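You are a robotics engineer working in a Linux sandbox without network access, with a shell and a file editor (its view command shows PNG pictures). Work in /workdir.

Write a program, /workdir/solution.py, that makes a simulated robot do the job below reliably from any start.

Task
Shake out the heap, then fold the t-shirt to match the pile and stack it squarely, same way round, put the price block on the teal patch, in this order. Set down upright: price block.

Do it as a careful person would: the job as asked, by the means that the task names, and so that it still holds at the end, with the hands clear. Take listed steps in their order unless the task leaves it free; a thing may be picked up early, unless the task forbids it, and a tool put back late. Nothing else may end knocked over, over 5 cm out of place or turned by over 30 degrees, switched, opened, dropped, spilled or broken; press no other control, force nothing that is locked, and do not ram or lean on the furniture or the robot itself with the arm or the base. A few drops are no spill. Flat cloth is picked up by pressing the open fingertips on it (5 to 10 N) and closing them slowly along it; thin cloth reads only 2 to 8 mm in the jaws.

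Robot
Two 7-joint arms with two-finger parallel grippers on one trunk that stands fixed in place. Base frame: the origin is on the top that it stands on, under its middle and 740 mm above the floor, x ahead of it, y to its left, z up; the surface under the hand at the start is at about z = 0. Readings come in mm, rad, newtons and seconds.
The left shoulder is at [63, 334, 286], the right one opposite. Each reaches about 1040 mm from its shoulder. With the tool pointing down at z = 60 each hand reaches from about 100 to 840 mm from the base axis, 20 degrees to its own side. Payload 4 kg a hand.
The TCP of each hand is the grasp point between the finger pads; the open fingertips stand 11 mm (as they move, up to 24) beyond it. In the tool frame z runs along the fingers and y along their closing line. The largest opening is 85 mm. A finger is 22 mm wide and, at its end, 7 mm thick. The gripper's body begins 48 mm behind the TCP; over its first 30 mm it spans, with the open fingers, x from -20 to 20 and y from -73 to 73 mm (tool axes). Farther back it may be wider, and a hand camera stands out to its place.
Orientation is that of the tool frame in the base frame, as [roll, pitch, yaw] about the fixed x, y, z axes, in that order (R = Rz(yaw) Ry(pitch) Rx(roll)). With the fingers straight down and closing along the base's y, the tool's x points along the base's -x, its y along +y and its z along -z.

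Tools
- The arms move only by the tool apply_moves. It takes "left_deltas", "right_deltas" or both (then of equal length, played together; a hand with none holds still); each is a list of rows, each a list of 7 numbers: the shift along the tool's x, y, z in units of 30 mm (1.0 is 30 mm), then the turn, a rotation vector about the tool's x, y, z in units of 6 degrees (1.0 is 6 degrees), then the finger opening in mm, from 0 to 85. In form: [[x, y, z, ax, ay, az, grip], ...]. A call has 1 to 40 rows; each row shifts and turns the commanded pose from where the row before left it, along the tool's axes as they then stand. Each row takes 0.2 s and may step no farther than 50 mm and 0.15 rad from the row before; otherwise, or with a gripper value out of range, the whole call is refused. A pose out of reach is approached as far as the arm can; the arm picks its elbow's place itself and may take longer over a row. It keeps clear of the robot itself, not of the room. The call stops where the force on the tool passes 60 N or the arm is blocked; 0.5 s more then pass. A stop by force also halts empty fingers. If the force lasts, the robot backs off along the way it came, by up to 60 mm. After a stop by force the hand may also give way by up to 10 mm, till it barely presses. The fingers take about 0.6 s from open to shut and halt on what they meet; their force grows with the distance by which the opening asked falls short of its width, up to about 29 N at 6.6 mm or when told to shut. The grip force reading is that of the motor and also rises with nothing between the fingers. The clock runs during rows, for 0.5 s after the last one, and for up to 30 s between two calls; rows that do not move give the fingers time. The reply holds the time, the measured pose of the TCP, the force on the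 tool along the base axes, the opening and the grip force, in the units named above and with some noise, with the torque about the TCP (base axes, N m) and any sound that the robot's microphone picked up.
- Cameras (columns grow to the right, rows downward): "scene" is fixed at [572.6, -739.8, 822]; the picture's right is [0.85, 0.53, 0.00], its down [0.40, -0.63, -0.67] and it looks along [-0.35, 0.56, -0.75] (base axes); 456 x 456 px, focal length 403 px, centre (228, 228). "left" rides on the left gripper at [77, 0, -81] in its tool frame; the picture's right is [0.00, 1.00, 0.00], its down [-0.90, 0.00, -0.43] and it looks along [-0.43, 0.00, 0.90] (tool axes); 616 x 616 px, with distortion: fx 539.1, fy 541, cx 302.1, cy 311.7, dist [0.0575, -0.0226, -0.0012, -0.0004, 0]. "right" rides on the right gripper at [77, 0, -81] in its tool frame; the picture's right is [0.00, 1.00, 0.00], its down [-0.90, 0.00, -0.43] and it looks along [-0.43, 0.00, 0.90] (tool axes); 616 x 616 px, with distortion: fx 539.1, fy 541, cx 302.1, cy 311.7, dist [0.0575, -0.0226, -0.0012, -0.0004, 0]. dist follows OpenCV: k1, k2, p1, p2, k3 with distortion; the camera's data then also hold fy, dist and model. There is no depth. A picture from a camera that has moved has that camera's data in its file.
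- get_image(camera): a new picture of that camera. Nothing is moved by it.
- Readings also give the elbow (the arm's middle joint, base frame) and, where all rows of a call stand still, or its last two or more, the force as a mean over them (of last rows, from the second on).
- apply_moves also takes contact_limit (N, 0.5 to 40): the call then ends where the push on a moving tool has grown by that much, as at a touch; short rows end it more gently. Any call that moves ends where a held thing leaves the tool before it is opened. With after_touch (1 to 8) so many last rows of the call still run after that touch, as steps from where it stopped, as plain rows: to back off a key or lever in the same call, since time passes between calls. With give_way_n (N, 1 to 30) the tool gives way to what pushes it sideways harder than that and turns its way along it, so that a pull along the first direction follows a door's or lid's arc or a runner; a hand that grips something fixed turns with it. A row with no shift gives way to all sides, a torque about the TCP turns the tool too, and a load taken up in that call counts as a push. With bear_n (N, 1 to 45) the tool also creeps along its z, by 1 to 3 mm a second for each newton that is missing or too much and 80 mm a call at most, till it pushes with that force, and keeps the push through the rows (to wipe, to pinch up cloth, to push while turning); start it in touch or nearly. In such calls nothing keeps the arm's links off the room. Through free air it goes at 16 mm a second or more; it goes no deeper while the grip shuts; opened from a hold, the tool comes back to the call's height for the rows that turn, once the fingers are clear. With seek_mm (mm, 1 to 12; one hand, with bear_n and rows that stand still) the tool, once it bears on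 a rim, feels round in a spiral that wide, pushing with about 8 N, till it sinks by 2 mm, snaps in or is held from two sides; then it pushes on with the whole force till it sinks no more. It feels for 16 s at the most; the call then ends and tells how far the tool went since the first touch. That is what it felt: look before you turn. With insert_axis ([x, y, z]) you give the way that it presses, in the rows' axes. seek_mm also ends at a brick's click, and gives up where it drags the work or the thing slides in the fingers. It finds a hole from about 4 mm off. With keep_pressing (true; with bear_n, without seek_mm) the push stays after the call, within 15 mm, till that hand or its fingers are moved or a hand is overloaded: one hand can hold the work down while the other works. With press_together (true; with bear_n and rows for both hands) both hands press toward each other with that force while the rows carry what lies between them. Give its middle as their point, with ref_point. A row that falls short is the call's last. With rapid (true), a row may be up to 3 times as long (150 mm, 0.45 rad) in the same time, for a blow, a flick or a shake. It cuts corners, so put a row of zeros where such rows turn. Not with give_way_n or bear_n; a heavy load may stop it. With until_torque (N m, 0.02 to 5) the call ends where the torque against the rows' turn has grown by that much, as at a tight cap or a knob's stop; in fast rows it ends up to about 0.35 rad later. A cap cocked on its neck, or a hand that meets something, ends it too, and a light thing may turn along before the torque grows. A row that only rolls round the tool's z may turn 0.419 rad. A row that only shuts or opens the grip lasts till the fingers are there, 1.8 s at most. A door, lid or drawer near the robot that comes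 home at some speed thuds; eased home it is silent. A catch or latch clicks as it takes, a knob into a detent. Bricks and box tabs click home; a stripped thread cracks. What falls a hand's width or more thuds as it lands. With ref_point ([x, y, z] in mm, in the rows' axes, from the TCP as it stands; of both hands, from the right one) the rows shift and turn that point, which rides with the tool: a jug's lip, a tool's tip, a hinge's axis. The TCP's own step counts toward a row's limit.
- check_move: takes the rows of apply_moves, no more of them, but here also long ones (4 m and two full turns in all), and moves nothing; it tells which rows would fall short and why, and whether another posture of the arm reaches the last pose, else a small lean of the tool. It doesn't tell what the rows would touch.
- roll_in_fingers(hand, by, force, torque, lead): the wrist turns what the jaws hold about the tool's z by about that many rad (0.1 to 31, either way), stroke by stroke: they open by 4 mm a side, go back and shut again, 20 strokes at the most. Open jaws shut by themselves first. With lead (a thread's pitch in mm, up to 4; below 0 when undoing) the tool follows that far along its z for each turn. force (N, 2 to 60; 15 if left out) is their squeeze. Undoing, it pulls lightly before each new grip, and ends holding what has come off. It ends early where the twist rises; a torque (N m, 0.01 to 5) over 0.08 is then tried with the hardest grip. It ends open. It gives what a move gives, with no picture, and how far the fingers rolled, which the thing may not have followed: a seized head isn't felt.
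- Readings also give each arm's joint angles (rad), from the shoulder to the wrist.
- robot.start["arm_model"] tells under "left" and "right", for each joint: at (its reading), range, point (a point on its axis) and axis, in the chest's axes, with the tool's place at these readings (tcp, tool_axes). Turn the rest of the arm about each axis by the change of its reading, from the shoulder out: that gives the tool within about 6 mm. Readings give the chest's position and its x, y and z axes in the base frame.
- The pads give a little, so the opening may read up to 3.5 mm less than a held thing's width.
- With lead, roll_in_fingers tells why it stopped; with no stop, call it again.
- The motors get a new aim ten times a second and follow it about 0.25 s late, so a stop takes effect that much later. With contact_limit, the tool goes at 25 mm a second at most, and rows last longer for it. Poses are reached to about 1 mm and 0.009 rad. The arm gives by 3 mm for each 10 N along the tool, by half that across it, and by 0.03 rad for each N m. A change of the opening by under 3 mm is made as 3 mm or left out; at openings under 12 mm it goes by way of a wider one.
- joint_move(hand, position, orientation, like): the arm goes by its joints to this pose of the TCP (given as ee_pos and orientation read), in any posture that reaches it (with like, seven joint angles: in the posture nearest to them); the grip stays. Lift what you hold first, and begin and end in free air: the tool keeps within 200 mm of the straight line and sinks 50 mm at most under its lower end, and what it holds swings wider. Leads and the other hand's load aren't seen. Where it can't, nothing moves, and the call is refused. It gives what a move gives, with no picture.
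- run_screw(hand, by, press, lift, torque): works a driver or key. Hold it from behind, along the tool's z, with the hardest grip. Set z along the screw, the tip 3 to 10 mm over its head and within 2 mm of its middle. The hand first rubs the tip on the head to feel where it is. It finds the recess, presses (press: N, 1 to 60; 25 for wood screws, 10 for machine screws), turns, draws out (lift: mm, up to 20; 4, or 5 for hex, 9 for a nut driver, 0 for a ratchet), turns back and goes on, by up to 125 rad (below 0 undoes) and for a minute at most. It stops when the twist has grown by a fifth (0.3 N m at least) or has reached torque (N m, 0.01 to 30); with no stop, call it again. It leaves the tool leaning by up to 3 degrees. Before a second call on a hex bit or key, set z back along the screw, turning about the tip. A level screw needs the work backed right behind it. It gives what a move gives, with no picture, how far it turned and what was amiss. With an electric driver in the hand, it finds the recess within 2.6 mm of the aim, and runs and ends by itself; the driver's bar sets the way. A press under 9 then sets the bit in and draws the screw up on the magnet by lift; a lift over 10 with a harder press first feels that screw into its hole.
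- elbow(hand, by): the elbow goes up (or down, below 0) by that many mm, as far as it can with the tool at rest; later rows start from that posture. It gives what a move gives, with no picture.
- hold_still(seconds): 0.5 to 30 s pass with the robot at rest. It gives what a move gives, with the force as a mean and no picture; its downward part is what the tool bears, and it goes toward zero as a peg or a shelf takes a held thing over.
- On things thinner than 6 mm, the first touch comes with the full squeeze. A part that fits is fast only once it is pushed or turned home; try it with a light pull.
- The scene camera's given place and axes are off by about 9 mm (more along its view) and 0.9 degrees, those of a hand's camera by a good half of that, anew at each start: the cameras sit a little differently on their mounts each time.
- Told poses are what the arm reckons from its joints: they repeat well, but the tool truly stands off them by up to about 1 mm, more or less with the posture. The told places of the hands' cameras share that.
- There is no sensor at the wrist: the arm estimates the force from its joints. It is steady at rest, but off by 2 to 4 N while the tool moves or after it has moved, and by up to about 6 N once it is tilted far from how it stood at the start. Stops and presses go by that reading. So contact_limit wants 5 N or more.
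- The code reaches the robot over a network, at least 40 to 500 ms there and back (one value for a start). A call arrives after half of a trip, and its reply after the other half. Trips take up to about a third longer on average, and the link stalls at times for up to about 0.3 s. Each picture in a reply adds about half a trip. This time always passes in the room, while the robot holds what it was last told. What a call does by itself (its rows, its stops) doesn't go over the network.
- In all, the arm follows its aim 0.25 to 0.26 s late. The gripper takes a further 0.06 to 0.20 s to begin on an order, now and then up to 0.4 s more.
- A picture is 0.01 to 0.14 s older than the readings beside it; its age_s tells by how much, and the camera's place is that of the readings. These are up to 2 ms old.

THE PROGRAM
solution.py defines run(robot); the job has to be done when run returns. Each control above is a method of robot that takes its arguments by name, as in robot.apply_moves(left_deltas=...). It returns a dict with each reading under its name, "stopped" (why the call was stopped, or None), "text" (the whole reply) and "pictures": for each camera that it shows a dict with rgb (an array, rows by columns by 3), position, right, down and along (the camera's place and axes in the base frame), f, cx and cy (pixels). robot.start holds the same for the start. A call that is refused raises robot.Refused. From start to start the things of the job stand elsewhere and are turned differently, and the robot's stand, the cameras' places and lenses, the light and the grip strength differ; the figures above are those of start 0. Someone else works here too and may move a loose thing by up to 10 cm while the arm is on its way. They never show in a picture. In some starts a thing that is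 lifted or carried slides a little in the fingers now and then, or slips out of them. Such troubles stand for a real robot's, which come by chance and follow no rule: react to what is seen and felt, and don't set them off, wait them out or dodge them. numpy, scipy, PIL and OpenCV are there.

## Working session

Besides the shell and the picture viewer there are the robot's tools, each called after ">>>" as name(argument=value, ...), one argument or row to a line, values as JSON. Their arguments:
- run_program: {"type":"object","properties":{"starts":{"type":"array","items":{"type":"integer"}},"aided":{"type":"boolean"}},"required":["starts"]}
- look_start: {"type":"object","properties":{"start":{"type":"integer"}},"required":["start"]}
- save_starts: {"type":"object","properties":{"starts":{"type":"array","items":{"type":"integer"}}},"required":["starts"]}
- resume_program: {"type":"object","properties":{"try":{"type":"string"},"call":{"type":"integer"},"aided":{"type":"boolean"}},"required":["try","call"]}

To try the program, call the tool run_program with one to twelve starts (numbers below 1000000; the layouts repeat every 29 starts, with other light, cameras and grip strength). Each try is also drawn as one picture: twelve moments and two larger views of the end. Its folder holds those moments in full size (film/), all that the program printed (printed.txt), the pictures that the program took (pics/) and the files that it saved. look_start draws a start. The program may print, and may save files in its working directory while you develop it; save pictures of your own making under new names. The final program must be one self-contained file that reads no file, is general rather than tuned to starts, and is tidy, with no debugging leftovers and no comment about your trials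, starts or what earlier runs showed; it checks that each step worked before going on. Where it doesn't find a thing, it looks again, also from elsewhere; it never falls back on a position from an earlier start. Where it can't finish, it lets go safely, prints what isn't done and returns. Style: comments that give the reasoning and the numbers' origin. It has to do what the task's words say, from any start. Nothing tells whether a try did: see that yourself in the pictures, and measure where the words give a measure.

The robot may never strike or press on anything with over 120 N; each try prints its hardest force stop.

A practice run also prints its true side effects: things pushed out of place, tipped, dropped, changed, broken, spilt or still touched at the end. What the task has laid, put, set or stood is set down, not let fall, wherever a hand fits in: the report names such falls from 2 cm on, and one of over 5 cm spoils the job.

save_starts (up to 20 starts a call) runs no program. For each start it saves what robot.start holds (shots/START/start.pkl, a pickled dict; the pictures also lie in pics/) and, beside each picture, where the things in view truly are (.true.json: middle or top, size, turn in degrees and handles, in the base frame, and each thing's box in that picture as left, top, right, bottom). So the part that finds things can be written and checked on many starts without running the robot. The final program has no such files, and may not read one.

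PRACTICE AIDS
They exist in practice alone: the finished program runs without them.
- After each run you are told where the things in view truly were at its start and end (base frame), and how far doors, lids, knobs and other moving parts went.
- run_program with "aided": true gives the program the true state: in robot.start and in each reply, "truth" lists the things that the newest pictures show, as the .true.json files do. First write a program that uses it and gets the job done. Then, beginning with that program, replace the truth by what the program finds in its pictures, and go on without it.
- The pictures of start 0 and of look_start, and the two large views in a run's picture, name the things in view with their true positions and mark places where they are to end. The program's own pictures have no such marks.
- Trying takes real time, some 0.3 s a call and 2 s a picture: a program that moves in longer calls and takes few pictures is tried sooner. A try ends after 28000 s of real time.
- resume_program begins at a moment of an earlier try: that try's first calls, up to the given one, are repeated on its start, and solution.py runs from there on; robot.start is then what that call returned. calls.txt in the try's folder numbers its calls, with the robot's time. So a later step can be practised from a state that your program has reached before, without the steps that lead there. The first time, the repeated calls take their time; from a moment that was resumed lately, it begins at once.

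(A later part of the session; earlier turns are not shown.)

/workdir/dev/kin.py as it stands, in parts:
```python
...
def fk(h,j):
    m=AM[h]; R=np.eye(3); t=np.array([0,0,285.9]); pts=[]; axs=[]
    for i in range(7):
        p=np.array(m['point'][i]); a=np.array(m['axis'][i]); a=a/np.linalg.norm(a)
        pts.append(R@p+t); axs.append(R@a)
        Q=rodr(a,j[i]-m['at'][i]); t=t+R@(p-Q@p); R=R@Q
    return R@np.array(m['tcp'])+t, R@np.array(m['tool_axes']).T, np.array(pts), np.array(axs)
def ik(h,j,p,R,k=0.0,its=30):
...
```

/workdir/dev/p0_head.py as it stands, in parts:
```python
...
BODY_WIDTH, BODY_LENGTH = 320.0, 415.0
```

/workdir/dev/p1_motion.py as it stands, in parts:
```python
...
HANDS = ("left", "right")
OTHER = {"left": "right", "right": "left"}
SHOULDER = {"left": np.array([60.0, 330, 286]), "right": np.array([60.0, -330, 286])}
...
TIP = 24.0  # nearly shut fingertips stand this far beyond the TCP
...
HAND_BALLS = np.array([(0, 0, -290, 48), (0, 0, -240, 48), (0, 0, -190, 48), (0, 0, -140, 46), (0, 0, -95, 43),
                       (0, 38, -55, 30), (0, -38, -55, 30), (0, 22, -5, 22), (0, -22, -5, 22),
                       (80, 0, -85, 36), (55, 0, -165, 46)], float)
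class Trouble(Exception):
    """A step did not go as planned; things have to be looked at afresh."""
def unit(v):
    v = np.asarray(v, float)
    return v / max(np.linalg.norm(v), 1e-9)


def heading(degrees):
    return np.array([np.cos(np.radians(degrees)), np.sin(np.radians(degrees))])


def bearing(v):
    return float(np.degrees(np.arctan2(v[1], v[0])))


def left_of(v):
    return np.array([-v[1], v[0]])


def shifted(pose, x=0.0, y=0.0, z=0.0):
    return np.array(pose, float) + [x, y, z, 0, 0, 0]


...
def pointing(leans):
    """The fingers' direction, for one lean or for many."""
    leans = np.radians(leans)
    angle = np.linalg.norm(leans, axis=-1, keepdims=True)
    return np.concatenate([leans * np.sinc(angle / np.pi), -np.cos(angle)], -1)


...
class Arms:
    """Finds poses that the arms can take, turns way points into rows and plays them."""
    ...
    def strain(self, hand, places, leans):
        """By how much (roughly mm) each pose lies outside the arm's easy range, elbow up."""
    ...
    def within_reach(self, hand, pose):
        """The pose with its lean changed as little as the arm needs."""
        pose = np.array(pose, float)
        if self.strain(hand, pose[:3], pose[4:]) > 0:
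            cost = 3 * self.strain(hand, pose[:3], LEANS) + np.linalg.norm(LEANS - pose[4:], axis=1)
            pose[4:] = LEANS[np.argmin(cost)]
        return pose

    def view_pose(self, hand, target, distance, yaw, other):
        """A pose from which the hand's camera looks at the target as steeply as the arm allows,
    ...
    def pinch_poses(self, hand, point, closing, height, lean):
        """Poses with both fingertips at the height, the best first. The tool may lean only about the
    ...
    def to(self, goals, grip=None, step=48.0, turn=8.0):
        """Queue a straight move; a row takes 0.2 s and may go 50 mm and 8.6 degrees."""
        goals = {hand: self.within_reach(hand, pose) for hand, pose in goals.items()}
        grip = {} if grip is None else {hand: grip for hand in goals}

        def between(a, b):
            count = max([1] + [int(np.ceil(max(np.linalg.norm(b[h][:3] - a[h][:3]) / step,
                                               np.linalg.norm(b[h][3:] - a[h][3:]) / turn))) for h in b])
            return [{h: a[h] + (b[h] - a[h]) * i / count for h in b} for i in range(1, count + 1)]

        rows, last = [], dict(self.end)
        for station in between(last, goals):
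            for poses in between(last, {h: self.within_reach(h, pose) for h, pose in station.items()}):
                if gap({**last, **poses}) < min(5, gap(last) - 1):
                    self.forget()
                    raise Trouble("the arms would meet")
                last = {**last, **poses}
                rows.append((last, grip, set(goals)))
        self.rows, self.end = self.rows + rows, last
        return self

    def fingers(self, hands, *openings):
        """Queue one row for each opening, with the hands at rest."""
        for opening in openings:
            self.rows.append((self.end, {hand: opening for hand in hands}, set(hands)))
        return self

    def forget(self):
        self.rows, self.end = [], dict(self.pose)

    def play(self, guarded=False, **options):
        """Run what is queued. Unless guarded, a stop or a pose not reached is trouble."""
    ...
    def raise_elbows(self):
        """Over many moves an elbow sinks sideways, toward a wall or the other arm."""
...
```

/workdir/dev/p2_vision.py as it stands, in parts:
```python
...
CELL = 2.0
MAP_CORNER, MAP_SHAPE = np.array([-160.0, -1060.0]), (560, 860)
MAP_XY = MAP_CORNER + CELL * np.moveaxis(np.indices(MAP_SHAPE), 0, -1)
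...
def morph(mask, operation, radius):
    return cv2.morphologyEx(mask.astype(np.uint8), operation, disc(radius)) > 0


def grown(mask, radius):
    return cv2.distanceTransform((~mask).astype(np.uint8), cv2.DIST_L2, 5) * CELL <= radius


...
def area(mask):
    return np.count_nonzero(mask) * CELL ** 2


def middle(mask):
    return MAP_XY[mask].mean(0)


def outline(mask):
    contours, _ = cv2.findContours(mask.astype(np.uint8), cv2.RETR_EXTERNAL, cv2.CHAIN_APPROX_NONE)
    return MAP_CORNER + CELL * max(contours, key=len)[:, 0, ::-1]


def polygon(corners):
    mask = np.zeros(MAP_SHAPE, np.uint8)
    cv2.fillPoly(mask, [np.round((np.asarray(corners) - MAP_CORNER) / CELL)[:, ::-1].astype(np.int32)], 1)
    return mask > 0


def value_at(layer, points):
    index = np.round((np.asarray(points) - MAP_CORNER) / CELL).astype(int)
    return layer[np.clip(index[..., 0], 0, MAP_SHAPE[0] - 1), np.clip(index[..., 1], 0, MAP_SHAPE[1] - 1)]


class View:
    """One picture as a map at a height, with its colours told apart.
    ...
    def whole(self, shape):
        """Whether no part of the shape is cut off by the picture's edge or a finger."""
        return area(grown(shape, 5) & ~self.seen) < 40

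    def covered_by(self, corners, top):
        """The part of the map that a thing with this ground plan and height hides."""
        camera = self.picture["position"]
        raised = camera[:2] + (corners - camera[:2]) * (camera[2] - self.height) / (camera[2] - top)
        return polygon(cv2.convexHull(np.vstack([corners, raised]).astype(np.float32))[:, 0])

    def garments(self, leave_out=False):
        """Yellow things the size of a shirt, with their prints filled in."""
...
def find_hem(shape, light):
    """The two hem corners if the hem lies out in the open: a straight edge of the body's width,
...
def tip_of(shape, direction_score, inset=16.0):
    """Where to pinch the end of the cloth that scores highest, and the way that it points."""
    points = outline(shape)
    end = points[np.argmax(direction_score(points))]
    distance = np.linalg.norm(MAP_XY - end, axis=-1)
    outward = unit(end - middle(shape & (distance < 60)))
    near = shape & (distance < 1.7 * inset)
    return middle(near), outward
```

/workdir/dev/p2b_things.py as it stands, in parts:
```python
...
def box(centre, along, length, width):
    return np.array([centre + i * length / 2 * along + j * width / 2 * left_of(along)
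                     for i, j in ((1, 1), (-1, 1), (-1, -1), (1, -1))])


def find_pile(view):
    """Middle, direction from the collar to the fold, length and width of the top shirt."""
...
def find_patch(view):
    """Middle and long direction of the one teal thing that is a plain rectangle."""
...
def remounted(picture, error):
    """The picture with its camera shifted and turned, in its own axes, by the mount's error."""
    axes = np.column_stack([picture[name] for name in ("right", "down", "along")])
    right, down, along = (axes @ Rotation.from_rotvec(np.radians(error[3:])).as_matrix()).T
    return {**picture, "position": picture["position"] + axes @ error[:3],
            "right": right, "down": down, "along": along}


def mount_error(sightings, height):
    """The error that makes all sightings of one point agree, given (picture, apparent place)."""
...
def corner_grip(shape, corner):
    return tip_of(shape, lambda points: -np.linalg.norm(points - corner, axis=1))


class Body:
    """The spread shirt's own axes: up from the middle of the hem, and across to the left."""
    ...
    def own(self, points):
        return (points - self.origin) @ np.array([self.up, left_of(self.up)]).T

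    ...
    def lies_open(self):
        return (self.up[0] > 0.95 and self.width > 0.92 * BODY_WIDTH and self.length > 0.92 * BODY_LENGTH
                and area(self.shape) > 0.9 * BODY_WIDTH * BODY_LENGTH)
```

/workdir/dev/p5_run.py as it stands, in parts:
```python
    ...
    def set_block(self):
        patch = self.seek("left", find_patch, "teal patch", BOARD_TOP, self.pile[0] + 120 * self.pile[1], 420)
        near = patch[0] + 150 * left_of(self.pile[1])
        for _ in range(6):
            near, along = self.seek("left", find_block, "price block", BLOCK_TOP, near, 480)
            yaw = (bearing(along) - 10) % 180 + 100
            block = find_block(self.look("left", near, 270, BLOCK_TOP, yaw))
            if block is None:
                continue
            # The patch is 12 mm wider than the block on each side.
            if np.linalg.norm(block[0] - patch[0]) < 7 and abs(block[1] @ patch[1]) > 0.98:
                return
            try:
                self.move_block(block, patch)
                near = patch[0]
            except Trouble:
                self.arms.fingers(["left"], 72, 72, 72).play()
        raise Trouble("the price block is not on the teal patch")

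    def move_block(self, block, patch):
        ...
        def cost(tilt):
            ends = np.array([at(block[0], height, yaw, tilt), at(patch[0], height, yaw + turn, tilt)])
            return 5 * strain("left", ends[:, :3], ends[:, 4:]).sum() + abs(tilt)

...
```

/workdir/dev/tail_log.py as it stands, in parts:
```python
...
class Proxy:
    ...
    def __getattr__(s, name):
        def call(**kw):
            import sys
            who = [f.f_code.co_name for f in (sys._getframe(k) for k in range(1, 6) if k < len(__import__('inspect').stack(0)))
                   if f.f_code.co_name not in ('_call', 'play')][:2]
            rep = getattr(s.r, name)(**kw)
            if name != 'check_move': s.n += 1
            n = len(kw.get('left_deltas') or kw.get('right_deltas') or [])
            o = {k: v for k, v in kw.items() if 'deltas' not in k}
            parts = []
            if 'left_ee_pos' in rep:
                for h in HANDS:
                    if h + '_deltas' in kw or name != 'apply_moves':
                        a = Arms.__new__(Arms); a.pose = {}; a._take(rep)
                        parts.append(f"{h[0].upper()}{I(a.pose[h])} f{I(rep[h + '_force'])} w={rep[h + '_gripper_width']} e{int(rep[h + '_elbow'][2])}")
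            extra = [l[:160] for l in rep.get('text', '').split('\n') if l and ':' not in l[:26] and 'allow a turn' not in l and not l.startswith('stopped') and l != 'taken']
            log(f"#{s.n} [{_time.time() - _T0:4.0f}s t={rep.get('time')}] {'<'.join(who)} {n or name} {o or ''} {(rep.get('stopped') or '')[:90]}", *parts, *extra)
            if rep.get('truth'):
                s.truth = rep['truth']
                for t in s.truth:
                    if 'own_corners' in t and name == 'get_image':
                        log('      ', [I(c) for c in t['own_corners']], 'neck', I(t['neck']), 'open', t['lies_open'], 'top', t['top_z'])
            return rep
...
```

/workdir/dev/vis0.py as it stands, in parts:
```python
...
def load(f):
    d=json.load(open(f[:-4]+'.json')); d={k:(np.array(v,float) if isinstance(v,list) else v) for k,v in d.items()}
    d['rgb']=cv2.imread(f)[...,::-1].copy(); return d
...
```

```bash
cd /workdir && cat > dev/p3_job.py <<'E'
# ---------------------------------------------------------------------------
# The job
# ---------------------------------------------------------------------------

PILE_TOP, BOARD_TOP, BLOCK_TOP = 46.0, 6.0, 34.0
PINCH_OPENING, PINCH_FORCE = 36.0, 7.0
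CLEAR = 125.0  # a TCP this high keeps the fingertips above the heap, the pile and the block
# Where the left camera looks for a thing that is not where it was first sought.
LOOKOUTS = [(350, 80), (450, -50), (450, 230), (250, 250), (250, -50), (250, 420)]
# The same for the loose shirt, as steps ahead of the pile and to its left.
SHIRT_LOOKOUTS = [(-50, -620), (50, -380), (150, -650), (-200, -620), (-150, -300), (100, -150)]


class Job:
    def __init__(self, robot):
        self.robot, self.arms = robot, Arms(robot)
        self.grey, self.mount = {}, {hand: np.zeros(6) for hand in HANDS}
        self.pile = self.spot = self.edge = self.shirt_at = None

    # ----- looking

    def rest(self, hand):
        """Where a hand waits: the left one ahead of its shoulder, the right one beyond the work."""
        forward = self.arms.forward
        if hand == "left":
            return np.array([*(SHOULDER[hand][:2] + 370 * forward), 330, 150 + bearing(forward), 0, 0])
        place = SHOULDER[hand][:2] + 370 * forward if self.spot is None else self.spot + [230, -330]
        return np.array([*place, 330, 150, 0, 0])

    def travel(self, goals):
        """Move empty hands through free air: together if they can, else one after the other."""
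        arms = self.arms
        arms.to({h: shifted(arms.end[h], z=CLEAR - arms.end[h][2]) for h in goals if arms.end[h][2] < CLEAR - 10})
        try:
            arms.to(goals, 85).play()
        except Trouble:
            for hand, pose in goals.items():
                try:
                    arms.to({hand: pose}, 85).play()
                except Trouble:
                    arms.swing(hand, pose)
        arms.raise_elbows()

    def look(self, hand, target, distance=620.0, height=4.0, yaw=None):
        """Look down at the target, with the other hand out of the way."""
        yaw = {"left": 130.0, "right": 165.0}[hand] if yaw is None else yaw
        aside = self.arms.within_reach(OTHER[hand], self.rest(OTHER[hand]))
        self.travel({OTHER[hand]: aside,
                     hand: self.arms.view_pose(hand, np.array([*target, height]), distance, yaw, aside)})
        return self.snap(hand, height)

    def snap(self, hand, height):
        picture = self.robot.get_image(camera=hand)["pictures"][hand]
        view = View(remounted(picture, self.mount[hand]), self.grey.get(hand), height)
        self.grey.setdefault(hand, view.grey)
        return view

    def seek(self, finder, what, height, first, distance):
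        for target in [first] + LOOKOUTS:
            try:
                found = finder(self.look("left", target, distance, height))
            except Trouble:
                continue
            if found is not None:
                return found
        raise Trouble(f"the {what} is not to be seen")

    def loose_cloth(self, view):
        centre, along, length, width = self.pile
        return view.garments(view.covered_by(box(centre, along, length + 26, width + 26), PILE_TOP + 4))

    def find_shirt(self, distance=680.0):
        """The loose shirt's shape, from a picture that shows all of it if there is such a one."""
        centre, along = self.pile[:2]
        targets = [self.shirt_at] + [centre + a * along + b * left_of(along) for a, b in SHIRT_LOOKOUTS]
        best, closer_looks = None, 0
        while targets:
            target = targets.pop(0)
            try:
                view = self.look("right", target, distance)
            except Trouble:
                continue
            shapes = self.loose_cloth(view)
            if shapes:
                best, cells = (shapes[0], view), MAP_XY[shapes[0]]
                self.shirt_at = (cells.min(0) + cells.max(0)) / 2
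                off_aim = np.linalg.norm(self.shirt_at - target)
                if (view.whole(shapes[0]) and off_aim < 130) or off_aim < 20 or closer_looks == 2:
                    break
                targets, closer_looks = [self.shirt_at], closer_looks + 1
        if best is None:
            raise Trouble("the shirt is not to be seen")
        return best

    # ----- getting to know the table

    def survey(self):
        """The arms start in all sorts of postures, and the pile tells how the table stands."""
        arms = self.arms
        arms.swing("left", arms.view_pose("left", np.array([*LOOKOUTS[0], 0]), 620, 130, arms.pose["right"]))
        pile = find_pile(self.snap("left", PILE_TOP))
        if pile is not None:
            arms.forward = pile[1]
        arms.swing("right", self.rest("right"))
        patch, _ = self.seek(find_patch, "teal patch", BOARD_TOP, LOOKOUTS[0] if pile is None else pile[0], 620)
        self.calibrate("left", patch)
        self.pile = self.seek(find_pile, "pile", PILE_TOP, patch - 130 * arms.forward, 480)
        arms.forward = self.pile[1]
        self.calibrate("right", patch)
        self.choose_spot()

    def calibrate(self, hand, patch):
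        """Sight the patch from near and far, from two sides and in several parts of the picture."""
        sightings = []
        for yaw, distance, aside in ((110, 560, 150), (110, 560, -150), (110, 300, 0),
                                     (230, 300, 0), (230, 560, -150), (230, 560, 150)):
            try:
                view = self.look(hand, patch + aside * heading(yaw + 90), distance, BOARD_TOP, yaw)
            except Trouble:
                continue
            found = find_patch(view)
            if found:
                sightings.append((view.picture, found[0]))
        if len(sightings) >= 3:
            self.mount[hand] = mount_error(sightings, BOARD_TOP)

    def choose_spot(self):
        """Find where the spread shirt fits, its hem toward the robot and near to both arms."""
        free, seen = np.zeros(MAP_SHAPE, bool), np.zeros(MAP_SHAPE, bool)
        centre, along, length, width = self.pile
        for step in (250, 560):
            self.shirt_at = centre + 50 * along - step * left_of(along)
            view = self.look("right", self.shirt_at, 680)
            free, seen = free | view.table, seen | view.seen
            for shape in self.loose_cloth(view)[:1]:
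                free, self.shirt_at = free | grown(shape, 8), middle(shape)
        free = morph(free, cv2.MORPH_CLOSE, 6)
        # Lying on the board or the pile is worse than overhanging the table's edge.
        near_pile = grown(polygon(box(centre, along, length, width)), 125)
        total = cv2.integral(np.where(free, 0, np.where(seen, 1, 0.2)) * np.where(near_pile, 4, 1)) * CELL ** 2
        best = None
        for x, y in itertools.product(range(136, 400, 4), range(-560, -40, 4)):
            corners = np.array([[x - 10, y - 270], [x + BODY_LENGTH + 10, y + 270]])
            (i0, j0), (i1, j1) = ((corners - MAP_CORNER) / CELL).astype(int)
            cost = (total[i1, j1] - total[i0, j1] - total[i1, j0] + total[i0, j0]) / 100 + 0.4 * (abs(x - 230) - y)
            if best is None or cost < best[0]:
                best = cost, np.array([x, y], float)
        self.spot = best[1]
        ahead, lanes = self.spot[0] + np.arange(200.0, 500, CELL), self.spot[1] + np.arange(-150.0, 151, 30)
        self.edge = ahead[0] + CELL * np.median(value_at(free, np.stack(np.meshgrid(ahead, lanes), -1)).sum(1))

    # ----- handling cloth

    def pinch(self, grips, height=0.0):
        """Press the open fingertips on the cloth and close them slowly along it.
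        A grip is a point and the line along which to close."""
        arms = self.arms
        if len(grips) == 1:
            (hand, grip), = grips.items()
            poses = {hand: arms.pinch_poses(hand, *grip, height, (0, 0))[0][1]}
            aside = {OTHER[hand]: self.rest(OTHER[hand])}
        else:
            leans = self.apart(grips["left"][0], grips["right"][0])
            left, right = (arms.pinch_poses(h, *grips[h], height, leans[h])[:60] for h in HANDS)
            pairs = sorted(itertools.product(left, right), key=lambda pair: pair[0][0] + pair[1][0])
            pairs = ({"left": a[1], "right": b[1]} for a, b in pairs[:1500])
            poses, aside = next((pair for pair in pairs if gap(pair) > 20), None), {}
            if poses is None:
                raise Trouble("the hands cannot come that close together")
        above = {hand: shifted(pose, z=CLEAR - TIP) for hand, pose in poses.items()}
        self.travel({**aside, **dict(sorted(above.items(), reverse=True))})
        arms.to(above, PINCH_OPENING).to({h: shifted(pose, z=4) for h, pose in poses.items()}, step=30).play()
        arms.fingers(poses, *(PINCH_OPENING * np.array([1, 2 / 3, 1 / 3, 0, 0])))
        arms.play(guarded=True, bear_n=PINCH_FORCE)
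        self.check_hold(poses)

    @staticmethod
    def apart(left, right):
        """Hands that hold points less than 260 mm apart lean their wrists away from each other."""
        lean = np.clip((260 - np.linalg.norm(left - right)) / 6, 0, 25) * unit(right - left)
        return {"left": lean, "right": -lean}

    def check_hold(self, hands):
        for hand in hands:
            if self.arms.width(hand) < 0.8:
                raise Trouble(f"the {hand} hand holds no cloth")

    def held_at(self, hand):
        pose = self.arms.end[hand]
        return pose[:3] + TIP * pointing(pose[4:])

    def carry(self, points, z, step=48.0):
        """Queue a move that brings each hand's fingertips to its point, at this height."""
        arms = self.arms
        leans = self.apart(*(points[h] for h in HANDS)) if len(points) == 2 else {h: np.zeros(2) for h in points}
        for spread in (1, 1.3, 1.7, 2.2):
            goals = {}
            for hand, point in points.items():
                pose = np.array([*point, z + TIP, arms.end[hand][3], 0, 0])
                for _ in range(2):
                    pose = arms.within_reach(hand, np.r_[pose[:4], spread * leans[hand]])
                    pose[:3] = np.array([*point, z]) - TIP * pointing(pose[4:])
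                    pose[2] += 12 * np.sin(np.radians(np.linalg.norm(pose[4:])))  # a leaning finger's corner
                goals[hand] = pose
            if gap({**arms.end, **goals}) > 20:
                break
        arms.to(goals, step=step)

    def release(self, hands, pressed=False):
        arms = self.arms
        if pressed:
            arms.play()
            arms.fingers(hands, 0, 15, PINCH_OPENING, PINCH_OPENING).play(guarded=True, bear_n=5)
        else:
            arms.fingers(hands, 15, PINCH_OPENING, PINCH_OPENING)
        arms.to({hand: shifted(arms.end[hand], z=CLEAR - TIP) for hand in hands}, step=30).play()

    def shake(self, hands):
        arms = self.arms
        rest = {hand: arms.end[hand] for hand in hands}
        for swing in (45, -45, 45, -45, 45, -45, 0):
            arms.to({hand: shifted(pose, x=swing) for hand, pose in rest.items()}, step=140, turn=20)
        arms.play(rapid=True)
        self.check_hold(hands)

    def let_go(self):
        """Lay whatever is still held on the bare table, open the hands and lift them."""
        arms = self.arms
        arms.forget()
        holding = [hand for hand in HANDS if arms.grip[hand] == 0 and arms.width(hand) >= 0.8]
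        for hand in set(HANDS) - set(holding):
            if arms.pose[hand][2] < CLEAR or arms.grip[hand] == 0:
                self.release([hand])
        if holding and max(self.held_at(hand)[2] for hand in holding) > 30:
            self.travel({hand: self.rest(hand) for hand in HANDS if hand not in holding})
            places = np.array([self.held_at(hand) for hand in holding])
            lanes = places[:, 1] - places[:, 1].mean() + self.spot[1] + 100 * (holding == ["left"])
            z = max(places[:, 2].max(), 330)
            self.carry({hand: place[:2] for hand, place in zip(holding, places)}, z)
            for ahead, z in ((290, z), (60, 8)):
                self.carry({hand: np.array([self.spot[0] + ahead, y]) for hand, y in zip(holding, lanes)}, z)
            self.shirt_at = self.spot + [200, 0]
        if holding:
            self.release(holding)

    # ----- shaking out

    def shake_out(self):
        """Bring the shirt to lie open, face down, with its hem toward the robot.

        Hung from one tip, the shirt's lowest point is another tip. Held by two tips and drawn over
        the table, it shows a third. Once both hem corners show, it is spread out by these."""
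        held = None
        for _ in range(10):
            shape, view = self.find_shirt()
            hem = find_hem(shape, view.light)
            if hem is not None:
                body = Body(shape, *hem)
                face_up = area(shape & view.teal) > 600
                if body.lies_open() and not face_up:
                    return body
                grips = [corner_grip(shape, corner) for corner in sorted(hem, key=lambda c: -c[1])]
                if face_up and body.up[0] > 0.5:
                    held = self.hang_from(grips[1])
                else:
                    held = self.spread(*grips)
            elif held is None:
                held = self.hang_from(self.heap_tip(self.find_shirt(480)[0]))
            else:
                held = self.spread(*self.next_tips(shape, held))
        raise Trouble("the shirt would not lie open")

    def heap_tip(self, shape):
        """The tip that stands out most, on the side toward the pile."""
        centre = middle(shape)
        core = morph(shape, cv2.MORPH_OPEN, 45)
        off_core = cv2.distanceTransform((~core).astype(np.uint8), cv2.DIST_L2, 5) * CELL
        toward = unit(self.pile[0] - centre)
        return tip_of(shape, lambda p: np.minimum(value_at(off_core, p), 200) + 0.3 * (p - centre) @ toward)

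    @staticmethod
    def next_tips(shape, held):
        """The grips for the left and the right hand, given the one or two points last held."""
        left = tip_of(shape, lambda p: p[:, 1] - 0.5 * np.abs(p[:, 0] - held[0][0]))
        if len(held) == 1:
            return left, tip_of(shape, lambda p: np.linalg.norm(p - held[0], axis=1))
        right = tip_of(shape, lambda p: -p[:, 1] - 0.5 * np.abs(p[:, 0] - held[1][0]))
        far = tip_of(shape, lambda p: p[:, 0])
        return (left, far) if far[0][1] < (held[0][1] + held[1][1]) / 2 - 30 else (far, right)

    def hang_from(self, grip):
        """Shake the shirt by one tip and lay it out to the left, that tip first."""
        self.pinch({"right": grip})
        end = self.spot + [190, 220]
        start = end - [0, 560]
        self.carry({"right": 0.7 * grip[0] + 0.3 * start}, 180)
        self.carry({"right": start}, 520)
        self.arms.play()
        self.shake(["right"])
        for back, z in ((330, 240), (120, 60), (0, 5)):
            self.carry({"right": end - [0, back]}, z)
        self.release(["right"])
        self.shirt_at = self.spot + [190, 0]
        return [end]

    def spread(self, left, right, over_edge=True, pressed=False):
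        """Shake the shirt between both hands and draw it onto the table toward the robot."""
        self.pinch({"left": left, "right": right})
        centre, half = (left[0] + right[0]) / 2, (left[0] - right[0]) / 2
        half *= 1 - 6 / np.linalg.norm(half)  # the pinches have taken up some cloth
        self.carry({"left": centre + half, "right": centre - half}, 100)

        def line(x):
            return {hand: np.array([x, self.spot[1] + side * np.linalg.norm(half)]) for hand, side in zip(HANDS, (1, -1))}

        x = self.spot[0] + 12
        far = min(self.edge, x + 470)
        self.carry(line(far - 120), 440)
        self.arms.play()
        self.shake(HANDS)
        if over_edge and far == self.edge:
            way = (far + 60, 430), (far + 60, 110), (far - 60, 40), (x + 50, 25), (x, 4)
        else:
            way = (far - 10, 430), (far - 230, 150), (x + 60, 35), (x, 4)
        for ahead, z in way:
            self.carry(line(ahead), z)
        self.release(HANDS, pressed)
        self.shirt_at = self.spot + [210, 0]
        return list(line(x).values())

E
cat > dev/p4_fold.py <<'E'
    # ----- folding

    def turn_over(self, grips, targets, pressed=False):
        """Carry the gripped points over to their targets in an arc that never pulls the fold taut."""
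        self.pinch(grips)
        reach = min(np.linalg.norm(targets[h] - grips[h][0]) for h in grips)
        for share, rise in ((0.2, 0.24), (0.5, 0.42), (0.8, 0.24), (1, 0)):
            self.carry({h: grips[h][0] + share * (targets[h] - grips[h][0]) for h in grips}, 7 + rise * reach, 32)
        self.release(grips, pressed)

    def handiest(self, *points):
        def effort(hand):
            return sum(np.linalg.norm(self.arms.within_reach(hand, [*p, TIP, 180, 0, 0])[4:]) for p in points)

        return "left" if effort("left") + 20 < effort("right") else "right"

    def fold_sides(self, body):
        """Fold each sleeve, then each hem corner, onto the back, till nothing lies outside the pile's width."""
        shape, half = body.shape, self.pile[3] / 2 + 2
        for _ in range(5):
            up, across = body.own(outline(shape)).T
            folds = []
            for zone, weight, line in ((up > 200, 0.3, half), (up <= 200, -0.5, half - 12)):
                folds = [(side, zone, weight, line) for side in (1, -1) if (side * across[zone]).max() > half + 14]
                if folds:
                    break
            if not folds:
                return shape
            for side, zone, weight, line in folds:
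                outside = zone & (side * across > half + 8)
                point, closing = tip_of(shape, lambda _: np.where(outside, side * across + weight * up, -np.inf), 13)
                u, v = body.own(point)
                target = body.place(u, 2 * side * line - v)
                hand = self.handiest(point, target)
                self.turn_over({hand: (point, closing)}, {hand: target})
            shape, _ = self.find_shirt()
        raise Trouble("the sides would not stay folded")

    @staticmethod
    def end_grips(body, shape, end, across, inset=10.0):
        """Grips on the far (1) or near (-1) edge: one finger comes down on the table, the other on the cloth."""
        points, grips = body.own(outline(shape)), {}
        for hand, side in zip(HANDS, (1, -1)):
            lane = np.abs(points[:, 1] - side * across) < 8
            if not lane.any():
                raise Trouble("the folded shirt has lost its shape")
            grips[hand] = body.place(end * ((end * points[lane, 0]).max() - inset), side * across), body.up
        return grips

    def fold_across(self, body, shape, end):
        grips, others = self.end_grips(body, shape, end, 64), self.end_grips(body, shape, -end, 64)
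        self.turn_over(grips, {hand: others[hand][0] for hand in HANDS})
        return self.find_shirt()[0]

    def stack(self, body, shape, end, whole=False):
        grips = self.end_grips(body, shape, end, 68)
        up = body.own(outline(shape))[:, 0]
        hanging = np.ptp(up) - 25
        centre, along, length, _ = self.pile
        self.pinch(grips)
        start = (grips["left"][0] + grips["right"][0]) / 2
        half = np.linalg.norm(grips["left"][0] - start)

        def line(place, forward):
            return {hand: place + side * half * left_of(forward) for hand, side in zip(HANDS, (1, -1))}

        high = PILE_TOP + hanging + 45
        self.carry(line(start - end * 0.25 * hanging * body.up, body.up), 0.55 * hanging, 32)
        self.carry(line(start - end * 0.8 * hanging * body.up, body.up), high, 32)
        collar = centre - (length / 2 - 20) * along
        if whole:
            self.carry(line(collar, along), high)
            self.arms.fingers(HANDS, 0, 0, 0, 0, 0).play()
            top = length - 20
            way = [(10, hanging + 5), (top, top + 10), (top * 0.75, top * 0.85), (top * 0.3, top * 0.5), (0, 16)]
        else:
            self.carry(line(collar + (hanging + 40) * along, along), high)
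            self.arms.fingers(HANDS, 0, 0, 0, 0, 0).play()
            way = [(hanging + 35, hanging + 15), (hanging * 0.6, hanging * 0.62), (45, 35), (0, 8)]
        for ahead, z in way:
            self.carry(line(collar + ahead * along, along), PILE_TOP + z, 25)
        self.release(HANDS)

E
python3 - <<'E'
s=open('/workdir/dev/p5_run.py').read()
s=s.replace('self.seek("left", ','self.seek(').replace('strain("left", ends','arms.strain("left", ends')
open('/workdir/dev/p5_run.py','w').write(s)
s=open('/workdir/dev/p2_vision.py').read()
s=s.replace('return middle(near), outward','return middle(near), left_of(outward)').replace("and the way that it points.","and the line across it.")
open('/workdir/dev/p2_vision.py','w').write(s)
s=open('/workdir/dev/p1_motion.py').read()
s=s.replace('''        rows, last = [], dict(self.end)
        for station in between(last, goals):''','''        rows, last = [], dict(self.end)
        for station in between(last, goals) if goals else ():''')
open('/workdir/dev/p1_motion.py','w').write(s)
s=open('/workdir/dev/tail_log.py').read()
s=s.replace("if 'own_corners' in t and","if 'neck' in t and").replace("o = {k: v for k, v in kw.items() if 'deltas' not in k}","o = {k: v for k, v in kw.items() if 'deltas' not in k and k not in ('position','orientation','like')}")
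s=s.replace(" and l != 'taken']"," and l != 'taken' and 'so far' not in l]")
open('/workdir/dev/tail_log.py','w').write(s)
E
cat > dev/fake.py <<'E'
exec(open('/workdir/dev/off.py').read())
import kin,pickle
class Fake:
    class Refused(Exception): pass
    def __init__(s,st,verbose=False):
        s.j={h:np.array(st[h+'_joint angles']) for h in HANDS}; s.w={h:85. for h in HANDS}; s.t=0; s.n=0; s.issues=[]; s.mingap=999; s.v=verbose
        s.start=s.read(); s.tag=''; s.back=None; s.minback=999
    def read(s):
        r={'stopped':None,'text':''}
        for h in HANDS:
            p,R,pts,_=kin.fk(h,s.j[h]); r[h+'_ee_pos']=p; r[h+'_orientation']=Rotation.from_matrix(R).as_euler('xyz'); r[h+'_elbow']=pts[3]
            r[h+'_gripper_width']=max(s.w[h],3); r[h+'_joint angles']=s.j[h]
        return r
    def gap(s):
        A=[]
        for h in HANDS:
            p,R,pts,_=kin.fk(h,s.j[h]); L=np.vstack([np.linspace(SHOULDER[h]*[1,1,0],SHOULDER[h],6),np.linspace(SHOULDER[h],pts[3],8),np.linspace(pts[3],p-310*R[:,2],7)])
            A.append((np.vstack([L,p+HAND_BALLS[:,:3]@R.T]),np.r_[np.full(len(L),50.),HAND_BALLS[:,3]]))
            if s.back is not None:
                P,r=A[-1]; b=((P[7:,:2]@s.back[0])-r[7:]).min()-s.back[1]
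                if b<s.minback: s.minback=b; s.backtag=s.tag
            P,r=A[-1]; post=(np.hypot(P[:,0],P[:,1])-r).min()-25
            if post<10: s.issues.append(f'{s.tag}:post{h[0]}{post:.0f}')
        (a,ra),(b,rb)=A; return (np.linalg.norm(a[:,None]-b,axis=-1)-ra[:,None]-rb).min()
    def apply_moves(s,**kw):
        s.n+=1; H=[h for h in HANDS if h+'_deltas' in kw]; cur={h:kin.fk(h,s.j[h])[:2] for h in H}
        N=len(kw[H[0]+'_deltas']); assert 1<=N<=40; s.t+=.8
        for i in range(N):
            dt=.2; bad=False
            for h in H:
                d=np.array(kw[h+'_deltas'][i]); p,R=cur[h]; p=p+R@d[:3]*30; R=R@Rotation.from_rotvec(np.radians(d[3:6]*6)).as_matrix(); cur[h]=p,R
                j,e=kin.ik(h,s.j[h],p,R); dt=max(dt,np.abs(j-s.j[h]).max()/1.0); s.j[h]=j; s.w[h]=d[6]
                if e>4: s.issues.append(f'{s.tag}:short {h} {np.round(p)} {np.round(np.degrees(j))}'); bad=True
            s.t+=dt; g=s.gap()
            if g<s.mingap: s.mingap,s.gaptag=g,s.tag
            if bad: break
        if 'bear_n' in kw: s.t+=1.5
        return s.read()
    def joint_move(s,hand,position,orientation,like):
        s.j[hand],e=kin.ik(hand,like,np.array(position),Rotation.from_euler('xyz',orientation).as_matrix(),its=100); s.t+=5
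        if s.tag: s.issues.append(s.tag+':swing')
        return s.read()
    def elbow(s,hand,by):
        p,R,pts,_=kin.fk(hand,s.j[hand]); j=s.j[hand].copy(); s.t+=1.5; s.issues.append(s.tag+':elbow'+hand[0])
        for _ in range(30):
            c=j.copy(); c[2]-=np.clip(c[2],-.1,.1); c,e=kin.ik(hand,c,p,R)
            if e>1: break
            j=c
        s.j[hand]=j; return s.read()
def layout(s):
    T=json.load(open(f'/workdir/shots/{s}/pics/000_scene.true.json'))['things']
    P=max([t for t in T if 'folded' in t['name']],key=lambda t:t['centre'][2]); B=[t for t in T if 'block' in t['name']][0]; A=[t for t in T if 'teal' in t['name']][0]
    return T[0],P,B,A
def make(s):
    f=Fake(pickle.load(open(f'/workdir/shots/{s}/start.pkl','rb'))); job=Job(f); H,P,B,A=layout(s)
    job.pile=(np.array(P['centre'][:2]),heading(P['yaw']-90),215.,178.); job.arms.forward=job.pile[1]
    job.snap=lambda *a:None
    job.arms.swing('left',job.rest('left')); job.arms.swing('right',job.rest('right'))
    f.back=(job.pile[1],min(SHOULDER[h][:2]@job.pile[1] for h in HANDS)-50)
    return f,job,H,P,B,A
def step(f,tag,fn,*a,**k):
    f.tag=tag; t=f.t
    try: r=fn(*a,**k)
    except Trouble as e: f.issues.append(f'{tag}:TROUBLE {e}'); r=None
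    f.times=getattr(f,'times',[])+[f'{tag}{f.t-t:.0f}']; return r
E
cat > /tmp/t3.py <<'E'
exec(open('/workdir/dev/fake.py').read())
import time
for s in [int(a) for a in sys.argv[1:]]:
    f,job,H,P,B,A=make(s); t0=time.time()
    for h in HANDS:
        for yaw, distance, aside in ((110, 560, 150), (110, 560, -150), (110, 300, 0),(230, 300, 0), (230, 560, -150), (230, 560, 150)):
            step(f,'cal'+h[0],job.look,h,np.array(A['top'][:2])+aside*heading(yaw+90),distance,6,yaw)
    f.times=[]
    job.edge=B['centre'][0]+56; job.edge=524 if job.edge<540 else 570 if job.edge<585 else 624
    job.spot=np.array([max(136,job.edge-425),P['centre'][1]-388])
    if s==10: job.spot,job.edge=np.array([248.,-204]),724
    S=job.spot; X,Y=np.array([1.,0]),np.array([0,1.])
    step(f,'look',job.look,'right',H['centre'][:2],680); step(f,'look',job.look,'right',H['centre'][:2],480)
    step(f,'cone',job.hang_from,(np.array(H['own_corners'][2][:2]),job.pile[1]))
    step(f,'look',job.look,'right',job.shirt_at,680)
    step(f,'pair',job.spread,(S+[190,215],X),(S+[200,-220],X))
    step(f,'look',job.look,'right',job.shirt_at,680)
    step(f,'pair2',job.spread,(S+[12,235],X),(S+[300,-110],Y))
    step(f,'look',job.look,'right',job.shirt_at,680)
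    step(f,'hem',job.spread,(S+[290,148],heading(-45)),(S+[290,-148],heading(45)))
    step(f,'look',job.look,'right',job.shirt_at,680)
    pts=[(0,160),(280,160),(260,205),(330,245),(395,95),(415,55),(400,0)]; pts+= [(u,-v) for u,v in pts[-2::-1]]
    shape=polygon(S+np.array(pts)); body=Body(shape,S+[0,160],S-[0,160])
    strip=polygon(S+np.array([(0,80),(395,92),(415,55),(400,0),(415,-55),(395,-92),(0,-80)]))
    half=polygon(S+np.array([(0,160),(280,92),(395,92),(415,55),(400,0),(415,-55),(395,-92),(280,-92),(0,-160)]))
    seq=[half,strip]
    def fs(*a): job.look('right',job.shirt_at,680); return seq.pop(0),None
    job.find_shirt=fs
    step(f,'sides',job.fold_sides,body)
    for end in (-1,1):
        pk=strip&((MAP_XY[...,0]>S[0]+200) if end<0 else polygon(S+box(np.array([100,0]),X,215,180)-0*S)); seq.append(pk)
        step(f,f'across{end}_',job.fold_across,body,strip,end)
        step(f,f'stack{end}_',job.stack,body,pk,-end)
        step(f,'look',job.look,'left',job.pile[0],480,60)
        step(f,'look',job.look,'right',job.shirt_at,680)
    step(f,'whole',job.stack,body,strip,1,True)
    print(s,f'gap {f.mingap:.0f}@{f.gaptag} back {f.minback:.0f}@{f.backtag} cpu {time.time()-t0:.0f}',list(dict.fromkeys(f.issues)))
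print(*f.times)
E
(python3 /tmp/t3.py 0 1 10 12 > /tmp/o1 2>&1 & python3 /tmp/t3.py 21 24 26 14 > /tmp/o2 2>&1; wait); cut -c1-1200 /tmp/o1 /tmp/o2
```

```text
0 gap 15@whole back -85@whole cpu 10 ['calr:elbowr', 'look:TROUBLE the right camera cannot get there', 'pair:elbowr', 'hem:elbowl', 'sides:elbowr', 'sides:TROUBLE the right camera cannot get there', 'across-1_:TROUBLE the right camera cannot get there', 'across1_:TROUBLE the right camera cannot get there']
1 gap 7@whole back -158@whole cpu 11 ['look:TROUBLE the right camera cannot get there', 'hem:TROUBLE the arms would meet', 'sides:TROUBLE the right camera cannot get there', 'across-1_:TROUBLE the hands cannot come that close together', 'across1_:TROUBLE the arms would meet', 'stack1_:TROUBLE the hands cannot come that close together']
10 gap 9@whole back -48@look cpu 16 ['calr:postr9', 'calr:postr-7', 'sides:elbowr', 'stack-1_:short left [165. 267. 228.] [-92. -28. -18. 145. -23.  87. 175.]', 'stack-1_:TROUBLE the right hand fell short', 'stack1_:elbowl', 'stack1_:short left [163. 264. 224.] [-96. -30. -23. 145. -24.  87. 175.]', 'stack1_:TROUBLE the right hand fell short', 'whole:postl8', 'whole:short left [133. 228. 207.] [-97. -41. -35. 145. -24.  94. 167.]', 'whole:TROUBLE the right hand fell short']
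12 gap 34@hem back -15@whole cpu 10 ['calr:elbowr', 'cone:elbowr', 'look:TROUBLE the right camera cannot get there', 'pair2:elbowr', 'sides:TROUBLE the right camera cannot get there', 'across-1_:TROUBLE the right camera cannot get there', 'across1_:TROUBLE the right camera cannot get there']
look3 look3 cone21 look0 pair21 look0 pair222 look0 hem20 look0 sides26 across-1_15 stack-1_17 look4 look0 across1_14 stack1_17 look4 look0 whole23
21 gap 7@whole back -134@whole cpu 12 ['look:TROUBLE the right camera cannot get there', 'pair2:elbowr', 'hem:elbowl', 'sides:TROUBLE the right camera cannot get there', 'across-1_:TROUBLE the right camera cannot get there', 'stack-1_:TROUBLE the arms would meet', 'across1_:TROUBLE the right camera cannot get there']
24 gap 15@whole back -110@whole cpu 12 ['calr:elbowr', 'look:TROUBLE the right camera cannot get there', 'hem:elbowl', 'sides:elbowr', 'whole:elbowr']
26 gap 34@hem back -68@whole cpu 10 ['calr:elbowr', 'cone:elbowr', 'look:TROUBLE the right camera cannot get there', 'pair2:elbowr', 'sides:TROUBLE the right camera cannot get there', 'across-1_:TROUBLE the right camera cannot get there', 'across1_:TROUBLE the right camera cannot get there']
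14 gap 10@pair back -160@whole cpu 12 ['look:TROUBLE the right camera cannot get there', 'pair2:elbowr', 'pair2:postl7', 'pair2:postl8', 'pair2:postl9', 'hem:TROUBLE the arms would meet', 'sides:TROUBLE the right camera cannot get there', 'across-1_:TROUBLE the hands cannot come that close together', 'across1_:TROUBLE the arms would meet', 'stack1_:TROUBLE the hands cannot come that close together', 'whole:TROUBLE the arms would meet']
look0 look4 cone20 look0 pair21 look0 pair222 look0 hem15 look0 sides25 across-1_0 stack-1_20 look4 look0 across1_8 stack1_0 look3 look0 whole16
```

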